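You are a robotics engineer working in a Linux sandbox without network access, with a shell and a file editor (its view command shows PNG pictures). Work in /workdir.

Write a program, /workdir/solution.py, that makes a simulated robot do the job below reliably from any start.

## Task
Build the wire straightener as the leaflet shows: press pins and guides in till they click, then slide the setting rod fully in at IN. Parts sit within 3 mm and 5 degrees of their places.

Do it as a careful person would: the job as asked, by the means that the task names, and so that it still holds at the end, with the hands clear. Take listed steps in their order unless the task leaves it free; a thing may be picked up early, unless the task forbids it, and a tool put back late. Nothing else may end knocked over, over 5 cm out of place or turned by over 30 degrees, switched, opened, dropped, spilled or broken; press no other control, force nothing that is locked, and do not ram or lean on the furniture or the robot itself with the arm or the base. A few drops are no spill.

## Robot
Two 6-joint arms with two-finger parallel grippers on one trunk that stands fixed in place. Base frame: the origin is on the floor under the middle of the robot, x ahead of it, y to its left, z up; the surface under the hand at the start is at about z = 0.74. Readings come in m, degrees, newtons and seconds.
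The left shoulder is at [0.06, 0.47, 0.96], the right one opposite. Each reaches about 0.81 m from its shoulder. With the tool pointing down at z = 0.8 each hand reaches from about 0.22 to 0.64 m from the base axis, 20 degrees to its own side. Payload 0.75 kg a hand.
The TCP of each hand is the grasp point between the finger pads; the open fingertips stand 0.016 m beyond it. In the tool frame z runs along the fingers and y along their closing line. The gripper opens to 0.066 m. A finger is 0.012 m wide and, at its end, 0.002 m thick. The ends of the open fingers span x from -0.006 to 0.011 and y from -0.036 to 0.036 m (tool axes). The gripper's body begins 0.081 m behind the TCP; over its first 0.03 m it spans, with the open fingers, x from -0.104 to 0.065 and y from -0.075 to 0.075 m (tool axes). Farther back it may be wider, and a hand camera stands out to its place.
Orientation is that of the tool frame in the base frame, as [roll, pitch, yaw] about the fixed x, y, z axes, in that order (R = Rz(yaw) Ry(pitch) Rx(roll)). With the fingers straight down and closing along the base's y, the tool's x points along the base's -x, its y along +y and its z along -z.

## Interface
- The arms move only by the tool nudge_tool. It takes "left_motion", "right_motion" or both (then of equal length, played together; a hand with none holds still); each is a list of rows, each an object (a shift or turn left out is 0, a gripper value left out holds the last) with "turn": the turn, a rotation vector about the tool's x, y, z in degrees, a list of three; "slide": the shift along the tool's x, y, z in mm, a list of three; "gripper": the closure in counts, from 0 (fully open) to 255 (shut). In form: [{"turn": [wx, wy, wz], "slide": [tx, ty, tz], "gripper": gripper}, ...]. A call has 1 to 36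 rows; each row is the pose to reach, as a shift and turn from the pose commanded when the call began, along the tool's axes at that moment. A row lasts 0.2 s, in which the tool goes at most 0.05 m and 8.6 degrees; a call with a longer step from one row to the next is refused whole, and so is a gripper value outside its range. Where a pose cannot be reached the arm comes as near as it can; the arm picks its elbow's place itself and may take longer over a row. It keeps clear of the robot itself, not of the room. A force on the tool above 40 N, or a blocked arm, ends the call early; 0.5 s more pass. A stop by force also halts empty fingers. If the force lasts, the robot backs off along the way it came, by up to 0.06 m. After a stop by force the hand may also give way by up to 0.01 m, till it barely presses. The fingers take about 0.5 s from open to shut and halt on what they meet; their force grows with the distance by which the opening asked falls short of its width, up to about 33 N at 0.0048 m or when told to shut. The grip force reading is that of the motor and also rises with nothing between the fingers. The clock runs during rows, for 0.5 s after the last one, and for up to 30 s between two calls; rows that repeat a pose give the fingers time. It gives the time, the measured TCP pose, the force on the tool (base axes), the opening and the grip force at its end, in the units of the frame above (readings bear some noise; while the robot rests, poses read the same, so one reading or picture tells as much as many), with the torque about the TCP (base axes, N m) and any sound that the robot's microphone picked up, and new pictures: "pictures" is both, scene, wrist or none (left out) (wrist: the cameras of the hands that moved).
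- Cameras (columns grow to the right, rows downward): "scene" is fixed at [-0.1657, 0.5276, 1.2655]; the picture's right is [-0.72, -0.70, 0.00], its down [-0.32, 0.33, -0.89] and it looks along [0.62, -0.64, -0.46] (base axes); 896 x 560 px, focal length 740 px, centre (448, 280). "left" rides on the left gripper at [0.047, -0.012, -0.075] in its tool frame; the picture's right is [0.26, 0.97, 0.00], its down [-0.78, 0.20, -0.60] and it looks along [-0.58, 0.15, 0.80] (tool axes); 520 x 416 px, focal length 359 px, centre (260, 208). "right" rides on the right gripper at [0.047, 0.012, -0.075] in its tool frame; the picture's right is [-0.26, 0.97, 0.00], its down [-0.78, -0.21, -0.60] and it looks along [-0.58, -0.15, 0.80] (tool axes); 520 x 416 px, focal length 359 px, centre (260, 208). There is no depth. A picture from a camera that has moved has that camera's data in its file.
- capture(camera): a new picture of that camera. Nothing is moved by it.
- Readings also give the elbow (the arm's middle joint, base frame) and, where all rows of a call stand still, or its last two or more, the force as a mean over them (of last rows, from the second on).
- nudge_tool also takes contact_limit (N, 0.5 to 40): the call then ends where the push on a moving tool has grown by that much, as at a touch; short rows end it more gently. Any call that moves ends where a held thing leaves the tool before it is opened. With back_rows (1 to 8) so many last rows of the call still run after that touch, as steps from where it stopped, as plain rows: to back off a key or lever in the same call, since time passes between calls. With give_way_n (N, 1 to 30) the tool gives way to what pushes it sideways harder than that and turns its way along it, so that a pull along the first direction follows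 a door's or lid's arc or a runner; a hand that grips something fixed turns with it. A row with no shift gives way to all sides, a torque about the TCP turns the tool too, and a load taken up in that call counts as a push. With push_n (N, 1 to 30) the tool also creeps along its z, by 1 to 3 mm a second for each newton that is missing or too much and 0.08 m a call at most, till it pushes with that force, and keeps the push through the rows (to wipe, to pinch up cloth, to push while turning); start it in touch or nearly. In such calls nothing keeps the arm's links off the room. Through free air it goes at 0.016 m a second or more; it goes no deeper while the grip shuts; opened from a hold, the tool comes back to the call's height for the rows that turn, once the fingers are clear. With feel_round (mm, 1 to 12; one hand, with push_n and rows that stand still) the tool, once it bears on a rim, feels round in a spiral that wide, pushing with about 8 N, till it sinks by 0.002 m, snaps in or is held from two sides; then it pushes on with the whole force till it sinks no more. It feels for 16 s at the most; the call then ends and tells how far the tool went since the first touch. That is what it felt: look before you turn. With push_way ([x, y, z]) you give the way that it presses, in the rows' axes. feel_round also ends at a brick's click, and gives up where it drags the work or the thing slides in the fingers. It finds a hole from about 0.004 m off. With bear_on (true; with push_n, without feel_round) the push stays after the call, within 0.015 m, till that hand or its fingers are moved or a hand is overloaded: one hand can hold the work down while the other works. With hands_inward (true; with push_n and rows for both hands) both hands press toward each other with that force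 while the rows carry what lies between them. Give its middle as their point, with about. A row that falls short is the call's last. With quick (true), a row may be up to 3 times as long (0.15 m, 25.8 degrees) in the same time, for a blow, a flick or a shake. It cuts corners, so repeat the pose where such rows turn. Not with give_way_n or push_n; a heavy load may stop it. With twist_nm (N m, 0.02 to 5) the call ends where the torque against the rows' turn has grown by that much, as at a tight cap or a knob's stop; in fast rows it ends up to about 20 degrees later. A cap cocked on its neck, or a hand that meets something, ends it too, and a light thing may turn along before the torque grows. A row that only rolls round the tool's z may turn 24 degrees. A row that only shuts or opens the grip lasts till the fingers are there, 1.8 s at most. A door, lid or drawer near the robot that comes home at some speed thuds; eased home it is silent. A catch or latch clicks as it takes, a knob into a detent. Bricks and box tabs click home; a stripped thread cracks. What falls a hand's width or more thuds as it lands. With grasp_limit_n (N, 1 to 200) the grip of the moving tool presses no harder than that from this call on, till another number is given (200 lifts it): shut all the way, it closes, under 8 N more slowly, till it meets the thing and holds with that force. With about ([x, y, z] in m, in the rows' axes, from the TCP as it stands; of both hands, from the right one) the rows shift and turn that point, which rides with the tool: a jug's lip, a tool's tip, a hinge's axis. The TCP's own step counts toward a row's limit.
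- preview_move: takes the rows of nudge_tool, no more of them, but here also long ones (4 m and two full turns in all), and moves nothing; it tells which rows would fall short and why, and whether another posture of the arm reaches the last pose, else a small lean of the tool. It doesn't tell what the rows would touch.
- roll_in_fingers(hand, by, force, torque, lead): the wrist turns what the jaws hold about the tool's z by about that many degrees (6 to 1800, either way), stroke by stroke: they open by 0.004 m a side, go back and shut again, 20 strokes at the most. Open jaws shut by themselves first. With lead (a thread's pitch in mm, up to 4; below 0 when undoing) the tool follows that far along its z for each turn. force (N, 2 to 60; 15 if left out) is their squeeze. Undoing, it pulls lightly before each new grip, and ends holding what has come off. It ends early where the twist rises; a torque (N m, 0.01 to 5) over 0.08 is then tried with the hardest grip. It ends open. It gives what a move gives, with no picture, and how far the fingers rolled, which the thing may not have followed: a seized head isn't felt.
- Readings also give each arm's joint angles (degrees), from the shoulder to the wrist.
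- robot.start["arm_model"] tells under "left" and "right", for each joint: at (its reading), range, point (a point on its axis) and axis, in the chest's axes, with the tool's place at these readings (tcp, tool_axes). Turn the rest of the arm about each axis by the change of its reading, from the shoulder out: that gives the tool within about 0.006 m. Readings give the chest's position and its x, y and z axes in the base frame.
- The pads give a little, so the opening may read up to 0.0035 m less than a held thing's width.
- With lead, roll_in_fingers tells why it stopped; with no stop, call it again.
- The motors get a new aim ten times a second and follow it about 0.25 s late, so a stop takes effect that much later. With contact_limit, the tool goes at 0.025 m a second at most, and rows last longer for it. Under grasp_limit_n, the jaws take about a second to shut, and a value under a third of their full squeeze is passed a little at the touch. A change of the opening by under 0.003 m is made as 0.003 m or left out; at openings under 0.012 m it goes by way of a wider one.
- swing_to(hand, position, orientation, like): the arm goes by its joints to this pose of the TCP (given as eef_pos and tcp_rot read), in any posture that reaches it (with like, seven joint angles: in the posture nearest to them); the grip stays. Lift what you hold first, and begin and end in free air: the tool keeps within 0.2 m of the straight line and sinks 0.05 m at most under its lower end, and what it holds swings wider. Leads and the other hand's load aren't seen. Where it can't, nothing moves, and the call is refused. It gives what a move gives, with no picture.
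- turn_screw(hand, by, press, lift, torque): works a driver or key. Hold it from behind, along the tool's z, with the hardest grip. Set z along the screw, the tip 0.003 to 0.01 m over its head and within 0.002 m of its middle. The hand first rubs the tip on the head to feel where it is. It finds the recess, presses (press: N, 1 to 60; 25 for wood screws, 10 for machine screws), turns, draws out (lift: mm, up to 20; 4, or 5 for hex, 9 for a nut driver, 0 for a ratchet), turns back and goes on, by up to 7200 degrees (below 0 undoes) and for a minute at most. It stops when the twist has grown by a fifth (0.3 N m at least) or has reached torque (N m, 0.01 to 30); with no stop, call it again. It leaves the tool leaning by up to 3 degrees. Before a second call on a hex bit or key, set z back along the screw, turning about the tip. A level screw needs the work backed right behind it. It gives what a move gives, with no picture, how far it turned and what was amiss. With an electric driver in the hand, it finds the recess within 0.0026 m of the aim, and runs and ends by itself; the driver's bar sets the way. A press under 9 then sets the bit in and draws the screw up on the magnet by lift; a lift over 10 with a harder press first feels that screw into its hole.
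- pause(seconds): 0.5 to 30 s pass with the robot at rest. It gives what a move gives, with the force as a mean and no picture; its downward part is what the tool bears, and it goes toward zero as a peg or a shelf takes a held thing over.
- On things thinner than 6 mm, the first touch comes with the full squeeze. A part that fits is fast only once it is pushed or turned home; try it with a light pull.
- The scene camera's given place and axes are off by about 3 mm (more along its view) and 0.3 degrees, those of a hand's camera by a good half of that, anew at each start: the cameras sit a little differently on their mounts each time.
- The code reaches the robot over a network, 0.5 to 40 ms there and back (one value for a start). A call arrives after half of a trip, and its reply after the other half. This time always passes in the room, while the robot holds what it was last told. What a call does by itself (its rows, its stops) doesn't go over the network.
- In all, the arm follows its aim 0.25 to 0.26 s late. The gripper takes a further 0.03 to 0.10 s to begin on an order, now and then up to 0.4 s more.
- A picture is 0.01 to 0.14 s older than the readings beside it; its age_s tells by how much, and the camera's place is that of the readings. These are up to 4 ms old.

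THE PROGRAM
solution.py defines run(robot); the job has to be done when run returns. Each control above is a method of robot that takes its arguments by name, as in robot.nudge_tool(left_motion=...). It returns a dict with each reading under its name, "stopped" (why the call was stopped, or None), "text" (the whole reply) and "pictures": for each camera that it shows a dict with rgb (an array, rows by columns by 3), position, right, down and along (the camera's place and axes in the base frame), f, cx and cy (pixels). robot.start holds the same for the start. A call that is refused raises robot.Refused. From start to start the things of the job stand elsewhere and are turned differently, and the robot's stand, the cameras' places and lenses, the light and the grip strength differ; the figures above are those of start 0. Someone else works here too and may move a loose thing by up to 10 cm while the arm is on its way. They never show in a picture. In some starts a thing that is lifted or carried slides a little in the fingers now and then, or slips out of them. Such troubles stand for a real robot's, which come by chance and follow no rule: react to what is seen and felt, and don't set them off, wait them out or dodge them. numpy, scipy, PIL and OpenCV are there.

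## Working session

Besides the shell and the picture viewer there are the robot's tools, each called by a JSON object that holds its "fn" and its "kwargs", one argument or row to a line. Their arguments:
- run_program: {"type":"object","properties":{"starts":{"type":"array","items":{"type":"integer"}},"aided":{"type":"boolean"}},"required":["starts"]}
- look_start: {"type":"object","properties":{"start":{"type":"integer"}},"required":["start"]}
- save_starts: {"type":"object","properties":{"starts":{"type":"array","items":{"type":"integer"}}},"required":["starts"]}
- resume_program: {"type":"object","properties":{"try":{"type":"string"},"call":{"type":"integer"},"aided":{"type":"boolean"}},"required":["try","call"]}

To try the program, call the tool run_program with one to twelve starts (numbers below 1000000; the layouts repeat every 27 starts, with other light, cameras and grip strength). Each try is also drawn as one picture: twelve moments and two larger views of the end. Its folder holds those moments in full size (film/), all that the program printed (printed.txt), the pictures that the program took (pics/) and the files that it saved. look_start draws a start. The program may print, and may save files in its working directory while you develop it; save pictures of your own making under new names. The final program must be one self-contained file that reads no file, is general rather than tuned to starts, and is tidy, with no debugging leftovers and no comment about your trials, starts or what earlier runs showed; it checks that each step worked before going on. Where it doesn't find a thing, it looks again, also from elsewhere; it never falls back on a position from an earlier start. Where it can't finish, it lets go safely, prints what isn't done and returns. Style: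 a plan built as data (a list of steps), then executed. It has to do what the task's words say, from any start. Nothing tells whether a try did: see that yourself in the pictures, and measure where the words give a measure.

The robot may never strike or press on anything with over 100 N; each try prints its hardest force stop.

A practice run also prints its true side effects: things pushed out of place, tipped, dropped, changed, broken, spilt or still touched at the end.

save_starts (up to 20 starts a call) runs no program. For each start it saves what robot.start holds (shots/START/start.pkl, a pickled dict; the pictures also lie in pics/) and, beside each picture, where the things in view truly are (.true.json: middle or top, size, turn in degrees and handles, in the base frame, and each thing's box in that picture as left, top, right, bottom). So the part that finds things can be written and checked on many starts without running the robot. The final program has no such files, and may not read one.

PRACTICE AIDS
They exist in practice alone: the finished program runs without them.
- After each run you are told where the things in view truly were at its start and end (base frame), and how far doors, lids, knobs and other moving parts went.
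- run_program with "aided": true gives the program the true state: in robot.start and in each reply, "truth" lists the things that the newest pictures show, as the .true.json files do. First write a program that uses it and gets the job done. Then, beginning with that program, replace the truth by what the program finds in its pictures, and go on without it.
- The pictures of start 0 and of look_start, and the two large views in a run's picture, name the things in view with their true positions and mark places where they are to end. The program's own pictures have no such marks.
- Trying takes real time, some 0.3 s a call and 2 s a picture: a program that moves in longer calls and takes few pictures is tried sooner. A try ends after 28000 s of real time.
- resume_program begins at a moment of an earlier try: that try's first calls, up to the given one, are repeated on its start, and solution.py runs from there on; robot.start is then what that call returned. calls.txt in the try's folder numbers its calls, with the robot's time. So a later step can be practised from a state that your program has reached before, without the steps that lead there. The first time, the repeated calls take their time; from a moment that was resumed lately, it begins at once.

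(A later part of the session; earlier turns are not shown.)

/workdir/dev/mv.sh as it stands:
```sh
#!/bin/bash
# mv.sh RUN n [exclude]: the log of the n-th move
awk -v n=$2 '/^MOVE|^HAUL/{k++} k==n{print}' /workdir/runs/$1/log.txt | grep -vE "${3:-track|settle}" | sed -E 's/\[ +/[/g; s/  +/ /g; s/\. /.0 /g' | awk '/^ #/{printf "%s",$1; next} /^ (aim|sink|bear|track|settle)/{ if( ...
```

View /workdir/runs/022_start31/film.png

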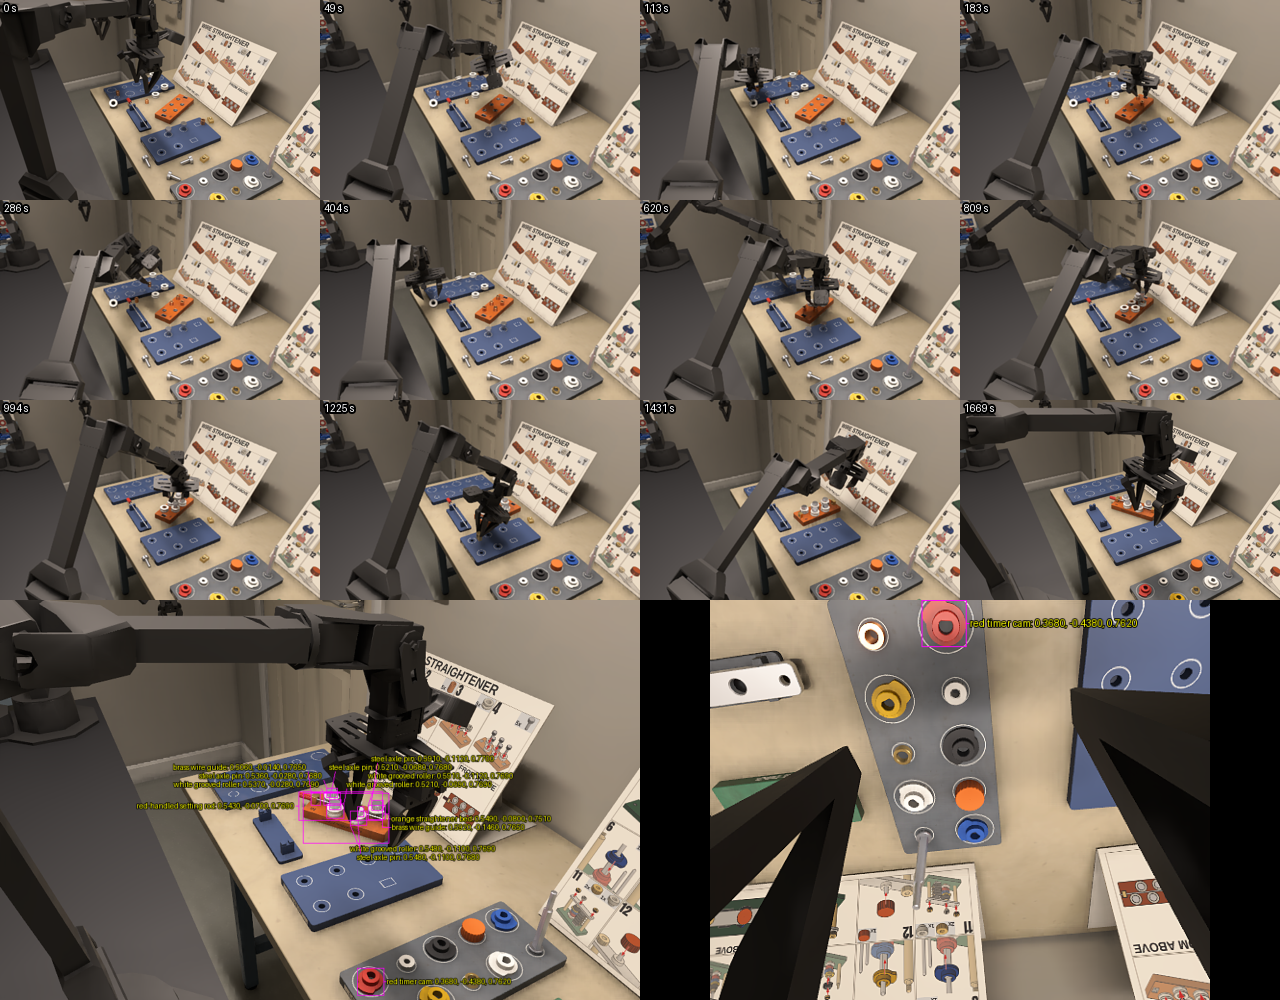

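```bash
cd /workdir; export OMP_NUM_THREADS=1 OPENBLAS_NUM_THREADS=1; for n in 15 16 17 18; do dev/mv.sh 022_start17 $n "bed|CHECK" 330; done
```

```text
MOVE pin right [321.7 -8.7 748.9] final worth 12.1 tilt 42 t 900 
 refit pin [0.4 3.3 -0.2] 0.68 44 #191
 track [0.7 2.2 0.5] [0.0 0.0 -0.2 0.0 0.1 0.2] [-4.9, -5.1, 3.7] | [1.7 -0.3 -0.2] [0.1 -0.2 0.1 0.3 -0.1 0.0 ] [-4.7, -6.0, 2.9] | [1.1 -2.9 -6.4] [0.4 0.2 0.1 0.2 -0.3 0.1] [-4.3, -6.5, 7.5]
 settle [1.1 -2.9 -6.4] | [0.6 -6.9 -3.4] | [0.8 -6.5 -3.4] | [0.7 -6.0 -3.7] | [0.7 -5.3 -3.7]
SETBACK Setback the fingers do not get to the pin #192#193#194#195#196#197#198#199#200
POINT c610 t959 ('pin', 10) done 14 


MOVE pin right [322.1 -5.4 749.1] final worth 10.8 tilt 39 t 959 
 refit pin [1.3 2.6 -0.2] 0.80 73 #201
 track [-1.5 -2.7 1.8] [0.0 -0.0 -0.3 -0.0 0.4 0.1] [-6.5, -4.8, 2.6] | [-1.2 -0.6 -0.6] [0.1 -0.1 -0.2 0.2 0.2 0.1] [-5.1, -5.1, 2.6] | [-1.4 3.4 -7.8] [0.4 0.3 -0.2 0.1 -0.0 -0.4] [-5.9, -9.0, 12.0]
 settle [-1.4 3.4 -7.8] | [-1.4 4.5 -7.1] | [-1.3 5.1 -6.6] | [-1.1 4.9 -6.3] | [-1.1 5.1 -6.1]
SETBACK Setback the fingers do not get to the pin #202#203#204#205#206#207#208#209#210
 weeded guide [541.9 -60.3 761.9] 0.38 171 
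 search [320.9 -18.7 750.0 ] 0.70 None 0.00 0 
 search [326.9 5.3 750.0 ] 0.70 None 0.00 0 
 search [329.9 -30.7 750.0 ] 0.70 None 0.00 0 
 search [341.9 -21.7 750.0 ] 0.70 None 0.00 0 
 search [341.9 5.3 750.0 ] 0.70 None 0.00 0 
 search [350.9 -33.7 766.0 ] 0.70 None 0.00 0 
 search [350.9 -18.7 766.0 ] 0.70 None 0.00 0 
 search [350.9 -3.7 766.0 ] 0.70 None 0.00 0 
 search [350.9 11.3 766.0 ] 0.70 None 0.00 0 
 search [365.9 -21.7 766.0 ] 0.70 None 0.00 0 
 search [365.9 -6.7 766.0 ] 0.70 None 0.00 0 
 search [443.9 53.3 772.0 ] 0.22 None 0.00 0 
 search [446.9 68.3 772.0 ] 0.22 None 0.00 0 
 search [449.9 107.3 772.0 ] 0.22 None 0.00 0 
 search [449.9 122.3 772.0 ] 0.22 guide 0.37 182 
 search [458.9 53.3 772.0 ] 0.22 None 0.00 0 
 search [461.9 68.3 772.0 ] 0.22 None 0.00 0 
 search [464.9 113.3 772.0 ] 0.22 None 0.00 0 
 search [473.9 53.3 772.0 ] 0.22 None 0.00 0 
 search [476.9 68.3 772.0 ] 0.22 None 0.00 0 
 search [479.9 107.3 772.0 ] 0.22 None 0.00 0 
 search [479.9 122.3 772.0 ] 0.22 None 0.00 0 
 search [485.9 80.3 772.0 ] 0.22 None 0.00 0 
 search [541.3 -55.8 766.0 ] 0.75 guide 0.57 519 
POINT c660 t1107 ('pin', 10) done 14 


MOVE pin right [323.5 -2.8 748.9] final worth 6.6 tilt 34 t 1107 
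 refit pin [0.6 0.1 -0.2] 0.80 72 #211
 track [-1.4 -2.7 1.8] [0.0 -0.1 -0.2 0.0 0.1 0.1] [-4.5, -6.2, 3.6] | [-0.2 -2.1 0.6] [0.1 -0.0 -0.5 -0.0 0.3 0.4] [-5.3, -4.5, 3.2] | [-1.4 2.0 -4.9] [0.3 0.1 -0.3 -0.1 -0.0 0.2] [-5.0, -8.0, 8.0]
 settle [-1.4 2.0 -4.9] | [-1.3 4.1 -3.8] | [-1.2 4.1 -3.7] | [-1.2 4.0 -3.5] | [-1.3 3.5 -3.5]
SETBACK Setback the fingers do not get to the pin #212#213#214#215#216#217#218#219#220
POINT c685 t1164 ('pin', 10) done 14 


MOVE pin right [324.0 -2.6 748.9] final worth 6.2 tilt 34 t 1164 
 refit pin [1.5 2.8 0.1] 0.69 53 #221
 track [0.1 1.1 1.4] [-0.1 -0.1 0.0 0.1 -0.0 -0.1] [-4.9, -6.0, 2.1] | [1.1 3.0 0.3] [-0.0 -0.1 -0.2 0.4 0.0 -0.3] [-5.1, -5.7, 3.7] | [1.2 -1.1 -2.5] [0.2 0.0 -0.1 0.2 -0.1 -0.1] [-5.0, -7.8, 4.3]
 settle [1.2 -1.1 -2.5] | [1.8 -2.4 -1.5] | [1.7 -2.5 -1.5] | [1.5 -2.4 -1.5] | [1.5 -2.2 -1.4]
 [heard: thud] 
 gripped 0.0 of 21.6 from 41.6 [1.5 -2.2 -1.4] 
SETBACK Setback the fingers missed the pin #222#223#224#225#226#227#228#229#230
 weeded pin [325.5 0.2 749.0 ] 0.07 204 
 search [308.9 -18.1 750.0 ] 0.70 None 0.00 0 
 search [308.9 -3.1 750.0 ] 0.70 None 0.00 0 
 search [317.9 -30.1 750.0 ] 0.70 None 0.00 0 
 search [317.9 8.9 750.0 ] 0.70 None 0.00 0 
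 search [323.9 -15.1 750.0 ] 0.70 None 0.00 0 
 search [329.9 -0.1 750.0 ] 0.70 None 0.00 0 
 search [332.9 -33.1 750.0 ] 0.70 None 0.00 0 
 search [338.9 -18.1 750.0 ] 0.70 None 0.00 0 
 search [338.9 11.9 750.0 ] 0.70 None 0.00 0 
 search [344.9 -3.1 750.0 ] 0.70 None 0.00 0 
 search [350.9 -24.1 766.0 ] 0.70 None 0.00 0 
 search [350.9 -9.1 766.0 ] 0.70 None 0.00 0 
 search [350.9 5.9 766.0 ] 0.70 None 0.00 0 
 search [473.9 44.9 750.0 ] 0.43 None 0.00 0 
 search [473.9 71.9 772.0 ] 0.42 pin 0.32 126 
 search [473.9 56.9 772.0 ] 0.33 None 0.00 0 
 search [431.9 26.9 750.0 ] 0.31 None 0.00 0 
 search [458.9 26.9 750.0 ] 0.30 None 0.00 0 
 search [386.9 26.9 750.0 ] 0.30 None 0.00 0 
 search [473.9 26.9 750.0 ] 0.29 None 0.00 0 
 search [407.9 26.9 750.0 ] 0.29 None 0.00 0 
 search [458.9 56.9 772.0 ] 0.28 pin 0.37 65 
 search [362.9 20.9 750.0 ] 0.27 None 0.00 0 
 search [455.9 71.9 772.0 ] 0.26 pin 0.37 65 
 search [458.9 44.9 750.0 ] 0.26 None 0.00 0 
 search [389.9 -81.1 766.0 ] 0.22 None 0.00 0 
 search [443.9 53.9 772.0 ] 0.22 None 0.00 0 
 search [449.9 107.9 772.0 ] 0.22 None 0.00 0 
 search [449.9 122.9 772.0 ] 0.22 None 0.00 0 
 search [464.9 113.9 772.0 ] 0.22 pin 0.38 73 
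 search [356.9 53.9 750.0 ] 0.22 None 0.00 0 
 search [395.9 77.9 750.0 ] 0.21 None 0.00 0 
 search [368.9 -42.1 766.0 ] 0.21 None 0.00 0 
 search [742.3 -73.8 750.0 ] 0.62 None 0.00 0 
 search [727.3 -73.8 750.0 ] 0.59 None 0.00 0 
 search [757.3 -73.8 750.0 ] 0.51 None 0.00 0 
 search [712.3 -73.8 750.0 ] 0.50 None 0.00 0 
 search [748.3 -88.8 750.0 ] 0.50 None 0.00 0 
 search [760.3 -97.8 750.0 ] 0.50 None 0.00 0 
 search [763.3 -112.8 750.0 ] 0.50 None 0.00 0 
 search [763.3 406.2 750.0 ] 0.50 None 0.00 0 
 search [733.3 -88.8 750.0 ] 0.50 None 0.00 0 
 search [745.3 -103.8 750.0 ] 0.49 None 0.00 0 
 search [751.3 397.2 750.0 ] 0.49 None 0.00 0 
 search [676.3 -40.8 750.0 ] 0.48 None 0.00 0 
 search [679.3 322.2 750.0 ] 0.46 None 0.00 0 
 search [709.3 355.2 750.0 ] 0.46 None 0.00 0 
 search [739.3 355.2 750.0 ] 0.40 None 0.00 0 
 search [469.3 70.2 772.0 ] 0.40 None 0.00 0 
 search [715.3 370.2 750.0 ] 0.39 None 0.00 0 
 search [754.3 355.2 750.0 ] 0.39 None 0.00 0 
 search [739.3 388.2 750.0 ] 0.38 None 0.00 0 
 search [694.3 355.2 750.0 ] 0.38 pin 0.48 116 
 search [493.3 58.2 772.0 ] 0.37 None 0.00 0 
 search [484.3 70.2 772.0 ] 0.36 pin 0.34 147 
 search [697.3 -73.8 750.0 ] 0.35 None 0.00 0 
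 search [724.3 355.2 750.0 ] 0.33 None 0.00 0 
 search [763.3 388.2 750.0 ] 0.31 None 0.00 0 
 search [373.3 379.2 766.0 ] 0.31 None 0.00 0 
 search [538.3 22.2 750.0 ] 0.31 None 0.00 0 
 search [628.3 361.2 766.0 ] 0.28 None 0.00 0 
 search [751.3 379.2 750.0 ] 0.27 None 0.00 0 
 search [508.3 58.2 772.0 ] 0.27 None 0.00 0 
 search [676.3 -55.8 750.0 ] 0.27 None 0.00 0 
 search [727.3 379.2 750.0 ] 0.26 None 0.00 0 
 search [679.3 337.2 750.0 ] 0.26 None 0.00 0 
 search [460.3 58.2 772.0 ] 0.26 None 0.00 0 
 search [478.3 22.2 750.0 ] 0.26 None 0.00 0 
 search [478.3 55.2 772.0 ] 0.26 None 0.00 0 
 search [574.3 -10.8 766.0 ] 0.25 None 0.00 0 
 search [763.3 367.2 750.0 ] 0.25 None 0.00 0 
 search [739.3 370.2 750.0 ] 0.25 None 0.00 0 
 search [679.3 307.2 750.0 ] 0.25 None 0.00 0 
POINT c736 t1302 ('pin', 10) done 14 
SETBACK Missing [486.4 140.0 762.0 ] #231#232#233#234#235#236#237#238#239
 search [472.4 120.0 772.0 ] 0.70 pin 0.31 115 
 search [475.4 162.0 772.0 ] 0.70 None 0.00 0 
 search [487.4 153.0 772.0 ] 0.70 None 0.00 0 
 search [490.4 132.0 772.0 ] 0.70 None 0.00 0 
 search [502.4 141.0 772.0 ] 0.70 pin 0.32 78 
 search [361.4 24.0 750.0 ] 0.48 None 0.00 0 
 search [490.4 33.0 750.0 ] 0.46 None 0.00 0 
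 search [454.4 30.0 750.0 ] 0.46 None 0.00 0 
 search [472.4 33.0 750.0 ] 0.46 None 0.00 0 
 search [481.4 21.0 750.0 ] 0.44 None 0.00 0 
 search [385.4 24.0 750.0 ] 0.43 None 0.00 0 
 search [481.4 45.0 750.0 ] 0.43 None 0.00 0 
 search [496.4 57.0 772.0 ] 0.40 None 0.00 0 
 search [499.4 45.0 750.0 ] 0.40 None 0.00 0 
 search [481.4 57.0 772.0 ] 0.39 pin 0.31 121 
 search [418.4 30.0 750.0 ] 0.38 None 0.00 0 
 search [442.4 21.0 750.0 ] 0.36 None 0.00 0 
 search [478.4 72.0 772.0 ] 0.36 None 0.00 0 
 search [496.4 72.0 772.0 ] 0.34 pin 0.31 83 
 search [400.4 24.0 750.0 ] 0.34 None 0.00 0 
 search [484.4 234.0 750.0 ] 0.34 None 0.00 0 
 search [499.4 21.0 750.0 ] 0.34 None 0.00 0 
 search [466.4 60.0 772.0 ] 0.33 pin 0.34 91 
 search [466.4 18.0 750.0 ] 0.33 None 0.00 0 
 search [547.4 24.0 750.0 ] 0.33 None 0.00 0 
 search [463.4 45.0 750.0 ] 0.32 None 0.00 0 
 search [442.4 39.0 750.0 ] 0.32 None 0.00 0 
 search [493.4 249.0 750.0 ] 0.31 None 0.00 0 
 search [532.4 21.0 750.0 ] 0.30 None 0.00 0 
 search [508.4 33.0 750.0 ] 0.30 None 0.00 0 
 search [361.4 45.0 750.0 ] 0.30 None 0.00 0 
 search [343.4 6.0 750.0 ] 0.30 None 0.00 0 
 search [451.4 60.0 772.0 ] 0.29 pin 0.34 91 
 search [397.4 39.0 750.0 ] 0.29 None 0.00 0 
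 search [517.4 21.0 750.0 ] 0.29 None 0.00 0 
 search [523.4 45.0 750.0 ] 0.28 None 0.00 0 
 search [382.4 42.0 750.0 ] 0.28 None 0.00 0 
 search [547.4 72.0 750.0 ] 0.26 None 0.00 0 
 search [370.4 282.0 766.0 ] 0.25 None 0.00 0 
 search [511.4 57.0 772.0 ] 0.24 None 0.00 0 
 search [742.3 -73.8 750.0 ] 0.62 None 0.00 0 
 search [745.3 355.2 750.0 ] 0.57 None 0.00 0 
 search [727.3 -73.8 750.0 ] 0.57 None 0.00 0 
 search [715.3 355.2 750.0 ] 0.56 None 0.00 0 
 search [679.3 319.2 750.0 ] 0.55 pin 0.51 135 
 search [730.3 355.2 750.0 ] 0.53 None 0.00 0 
 search [757.3 -73.8 750.0 ] 0.51 None 0.00 0 
 search [748.3 -88.8 750.0 ] 0.50 None 0.00 0 
 search [760.3 -97.8 750.0 ] 0.50 None 0.00 0 
 search [733.3 -88.8 750.0 ] 0.50 None 0.00 0 
 search [763.3 -112.8 750.0 ] 0.50 None 0.00 0 
 search [745.3 -103.8 750.0 ] 0.49 None 0.00 0 
 search [757.3 364.2 750.0 ] 0.49 None 0.00 0 
 search [712.3 -73.8 750.0 ] 0.49 None 0.00 0 
 search [676.3 -40.8 750.0 ] 0.48 None 0.00 0 
 search [700.3 355.2 750.0 ] 0.42 None 0.00 0 
 search [679.3 334.2 750.0 ] 0.40 pin 0.34 230 
 search [739.3 370.2 750.0 ] 0.39 None 0.00 0 
 search [697.3 -73.8 750.0 ] 0.37 None 0.00 0 
 search [718.3 370.2 750.0 ] 0.36 None 0.00 0 
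 search [361.3 22.2 750.0 ] 0.36 None 0.00 0 
 search [469.3 70.2 772.0 ] 0.35 pin 0.32 157 
 search [499.3 55.2 772.0 ] 0.35 None 0.00 0 
 search [763.3 406.2 750.0 ] 0.33 None 0.00 0 
 search [751.3 394.2 750.0 ] 0.32 None 0.00 0 
 search [487.3 70.2 772.0 ] 0.32 pin 0.37 169 
 search [484.3 55.2 772.0 ] 0.31 pin 0.30 179 
 search [457.3 22.2 750.0 ] 0.30 None 0.00 0 
 search [493.3 22.2 750.0 ] 0.30 None 0.00 0 
 search [496.3 43.2 750.0 ] 0.29 None 0.00 0 
 search [361.3 379.2 766.0 ] 0.29 None 0.00 0 
 search [436.3 358.2 766.0 ] 0.29 None 0.00 0 
 search [346.3 -7.8 750.0 ] 0.28 None 0.00 0 
 search [541.3 22.2 750.0 ] 0.28 None 0.00 0 
 search [346.3 -31.8 750.0 ] 0.28 None 0.00 0 
 search [508.3 22.2 750.0 ] 0.27 None 0.00 0 
 search [346.3 -61.8 750.0 ] 0.27 None 0.00 0 
 search [475.3 22.2 750.0 ] 0.27 None 0.00 0 
 search [763.3 379.2 750.0 ] 0.27 None 0.00 0 
 search [433.3 22.2 750.0 ] 0.27 None 0.00 0 
POINT c764 t1392 ('pin', 10) done 14 
```

```bash
cd /workdir; wc -l src/*; cat src/z_run*
```

```text
   223 src/a_geometry.py
   184 src/b_arm.py
   213 src/c_view.py
   108 src/d_calib.py
   284 src/e_models.py
   221 src/f_motion.py
    73 src/g_survey.py
   301 src/h_find.py
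   417 src/i_grips.py
   164 src/k_eyes.py
   490 src/m_work.py
   206 src/z_run.py
  2884 total


# ------------------------------------------------------------------ the job

MOST_MOVES = 24   # for one seat, with those that mend setbacks


@dataclass(eq=False)
class Step:
    words: str
    action: Callable   # makes one move for a seat, or for the step if it has no seats
    seats: list = ()


class Builder(Fitter):
    """Works through the steps and mends what goes wrong."""

    def __init__(self, robot):
        super().__init__(robot)
        self.done = set()        # the finished steps among those without seats
        self.moves = Counter()   # made for each seat, or step without seats

    def prepare(self, step):
        self.survey()
        self.done.add(step)

    def make_room(self, step):
        move = self.planner.clearing()
        if move:
            self.make(move)
        else:
            self.done.add(step)

    def make(self, move):
        """Picks a part up; tells whether it is still in hand and bound for the bed."""
        log('MOVE', move.thing.model.name, move.arm.hand, move.thing.place, 'final' if move.stop is None else place_of(move.stop), 'worth %.1f' % move.worth, 'tilt %.0f' % angle_between((move.thing.pose @ move.approach)[:3, Z], -UP), 't %.0f' % self.rig.reply['time_s'])  #DBG
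        self.pick(move)
        if move.stop is not None:
            self.put_down(move.stop)
        return move.stop is None

    def fetch(self, seat):
        """Makes one move toward a seat; tells whether its part is in hand now."""
        stretch = seat.model in (GUIDE, ROD) and self.planner.awkward(seat) and self.planner.haul()
        if stretch:
            self.haul(*stretch)
            return False
        return self.make(self.planner.plan(seat))

    def haul(self, move, beds):
        """Draws the bed over the bench by one of its pins."""
        log('HAUL', move.arm.hand, self.scene.bed.place, heading(self.scene.bed.pose[:3, X]), '->', place_of(beds[-1]), heading(beds[-1, :3, X]))  #DBG
        arm = self.grasp(move, lambda pin, view: self.follow_bed(view)).arm
        grip = invert(self.scene.bed.pose) @ arm.tool()
        self.rig.track(arm, moved(beds @ grip, 2.0 * UP))
        self.scene.move_bed(arm.tool() @ invert(grip))
        self.let_go(arm, move.width + 12.0)
        self.find_bed()
        log('  hauled', self.scene.bed.place, heading(self.scene.bed.pose[:3, X]))  #DBG

    def stand_in(self, seat):
        """One move for an upright part; one that will not be pressed home is taken out again."""
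        thing = self.scene.fitted.get(seat)
        if thing is None:
            if self.fetch(seat):
                self.set_in(seat)
                self.park(self.other(self.rig.working))
        elif self.presses[thing] >= 3:
            self.scene.forget(thing)
            self.scene.loose.append(thing)
        elif not self.press(seat):
            raise Setback("the %s was not heard to go home" % seat.model.name)

    def confirm(self, step):
        """Presses guides and pins again, the doubtful ones first, while fewer clicks have held than there are such parts."""
        fitted = self.scene.fitted
        seats = [seat for seat in GUIDES[::-1] + PINS if seat in fitted]
        if self.rig.clicks < len(seats):
            seat = min(seats, key=lambda seat: self.moves[step, seat] + 2 * (fitted[seat] in self.clicked))
            self.moves[step, seat] += 1
            self.press(seat)
        else:
            self.done.add(step)

    def slide_in(self, seat):
        """One move for the rod."""
        thing = self.scene.fitted.get(seat)
        if thing is None:
            if self.fetch(seat):
                self.thread(seat)
        elif self.presses[thing] >= 3 or self.scene.left(seat) > seat.way[1]:
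            self.slide_anew(seat)
        else:
            self.push_home(seat)

    def find_bed(self):
        """Looks for the bed from several sides, and all over the bench if need be; gives close pictures of it."""
        scene, before = self.scene, self.scene.bed.place
        views = self.pictures_of(before, 3)
        if not scene.refind_bed(views) and not scene.refind_bed(self.tour(scene.middle)):
            raise Setback("the bed is not to be seen")
        return self.pictures_of(scene.bed.place, 3) if length(scene.bed.place - before) > 30.0 else views

    def audit(self, views, goal):
        """Checks what stands in the bed without having clicked, and whether a part has fallen into the goal."""
        scene, views = self.scene, self.anchored(views)
        guess = None
        if isinstance(goal, Seat) and goal not in scene.fitted and goal.model is not ROD:
            guess = scene.fitted[goal] = Thing(goal.model, scene.bed.pose @ goal.pose @ shift(z=goal.way[0]))
        for seat, thing in reversed(list(scene.fitted.items())):
            if (seat.clicks and seat in scene.seated) or any(top.under is seat for top in scene.fitted):
                continue
            found = self.measure(seat, views)
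            if found.support < 0.55 and thing is not guess:
                astray = fit(seat.model, found.pose, views, BY_SEAT, self.screens(thing), draws=1200)
                log('  ASTRAY', np.array(seat.stance(invert(self.scene.bed.pose) @ astray.pose)), '%.2f %d' % (astray.support, astray.count))  #DBG
                found = astray if astray.support > max(0.6, found.support + 0.1) and astray.count > 60 else found
            if found.support > (0.62 if thing is guess else 0.48) and found.count > 25:
                scene.loose = [other for other in scene.loose
                               if other.model is not seat.model or length(other.place - place_of(found.pose)) > 12.0]
                self.judge(seat, found.pose)
            elif found.count > 40 or seat not in scene.seated:
                scene.forget(thing)

    def review(self, views, *area):
        """Brings the map of the loose parts up to date; tells whether none is lost."""
        scene = self.scene
        scene.weed(views)
        if scene.missing(ROD):
            scene.stand = scene.find_block(STAND, views, BENCH) or scene.stand
            scene.find_rod(views)
        Search(scene, views, *area).run()
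        log('REVIEW missing', [scene.missing(model) for model in KIT], 'bed', scene.bed.place, heading(scene.bed.pose[:3, X]))  #DBG
        return not any(map(scene.missing, KIT))

    def recover(self, setback, goal):
        """Comes clear after a setback and looks about, farther afield if something is lost."""
        scene, missing = self.scene, isinstance(setback, Missing)
        place, *views = setback.args if missing else [self.rig.working.point(PAD)]
        self.planner.shunned += [] if missing else self.aimed
        self.aimed = []
        self.come_clear()
        if not any(map(parked, self.arms)):
            self.park_both()
        close = self.find_bed()
        self.audit(close, goal)
        views += close + (self.pictures_of(place, 3) if length((place - scene.bed.place)[:2]) > 70.0 else [])
        if not self.review(views, place, 140.0, 0.7):
            self.review(views + self.tour(scene.middle), scene.middle, 400.0)

    def pending(self, plan):
        """What is left of the steps: a seat that is begun comes first, then the far before the near."""
        def rank(seat):
            return (seat not in self.scene.fitted, -(self.scene.bed.pose @ seat.pose)[X, 3]) if self.scene else ()

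        done = self.done | (self.scene.seated if self.scene else set())
        return [(step, goal) for step in plan for goal in sorted(step.seats, key=rank) or [step] if goal not in done]

    def execute(self, plan):
        """Works through the steps, going back to any that has come undone."""
        setback = None
        while self.pending(plan):
            step, goal = self.pending(plan)[0]
            self.moves[goal] += 1
            if self.moves[goal] > (MOST_MOVES if self.scene else 3):
                break
            try:
                if setback and self.scene:
                    self.recover(setback, goal)
                else:
                    CHECKPOINT(self, goal)  #DBG
                    step.action(self, goal)
                setback = None
            except Setback as trouble:
                log('SETBACK', type(trouble).__name__, trouble.args[0])  #DBG
                setback = trouble

    def withdraw(self):
        """Leaves both hands empty and clear."""
        for _ in range(3):
            with suppress(Setback):
                if self.scene:
                    self.come_clear()
                return self.park_both()


PLAN = [Step("map the bench", Builder.prepare),
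        Step("move parts away that the work would hem in", Builder.make_room),
        Step("set the five bushes into the bed", Builder.stand_in, BUSHES),
        Step("put a roller on each bush", Builder.stand_in, ROLLERS),
        Step("press the five axle pins in till they click", Builder.stand_in, PINS),
        Step("press the two wire guides in till they click", Builder.stand_in, GUIDES),
        Step("make sure that all pins and guides have clicked", Builder.confirm),
        Step("slide the setting rod fully in at IN", Builder.slide_in, [WIRE_PATH]),
        Step("make sure that the rod has lifted no pin or guide", Builder.confirm)]


def run(robot):
    builder = Builder(robot)
    builder.execute(PLAN)
    builder.withdraw()
    left = Counter(step for step, _ in builder.pending(PLAN))
    for step, count in left.items():
        print("Not done: %s%s." % (step.words, " (%d left)" % count if len(step.seats) > 1 else ""))
    if not left:
        print("The wire straightener is built.")
```

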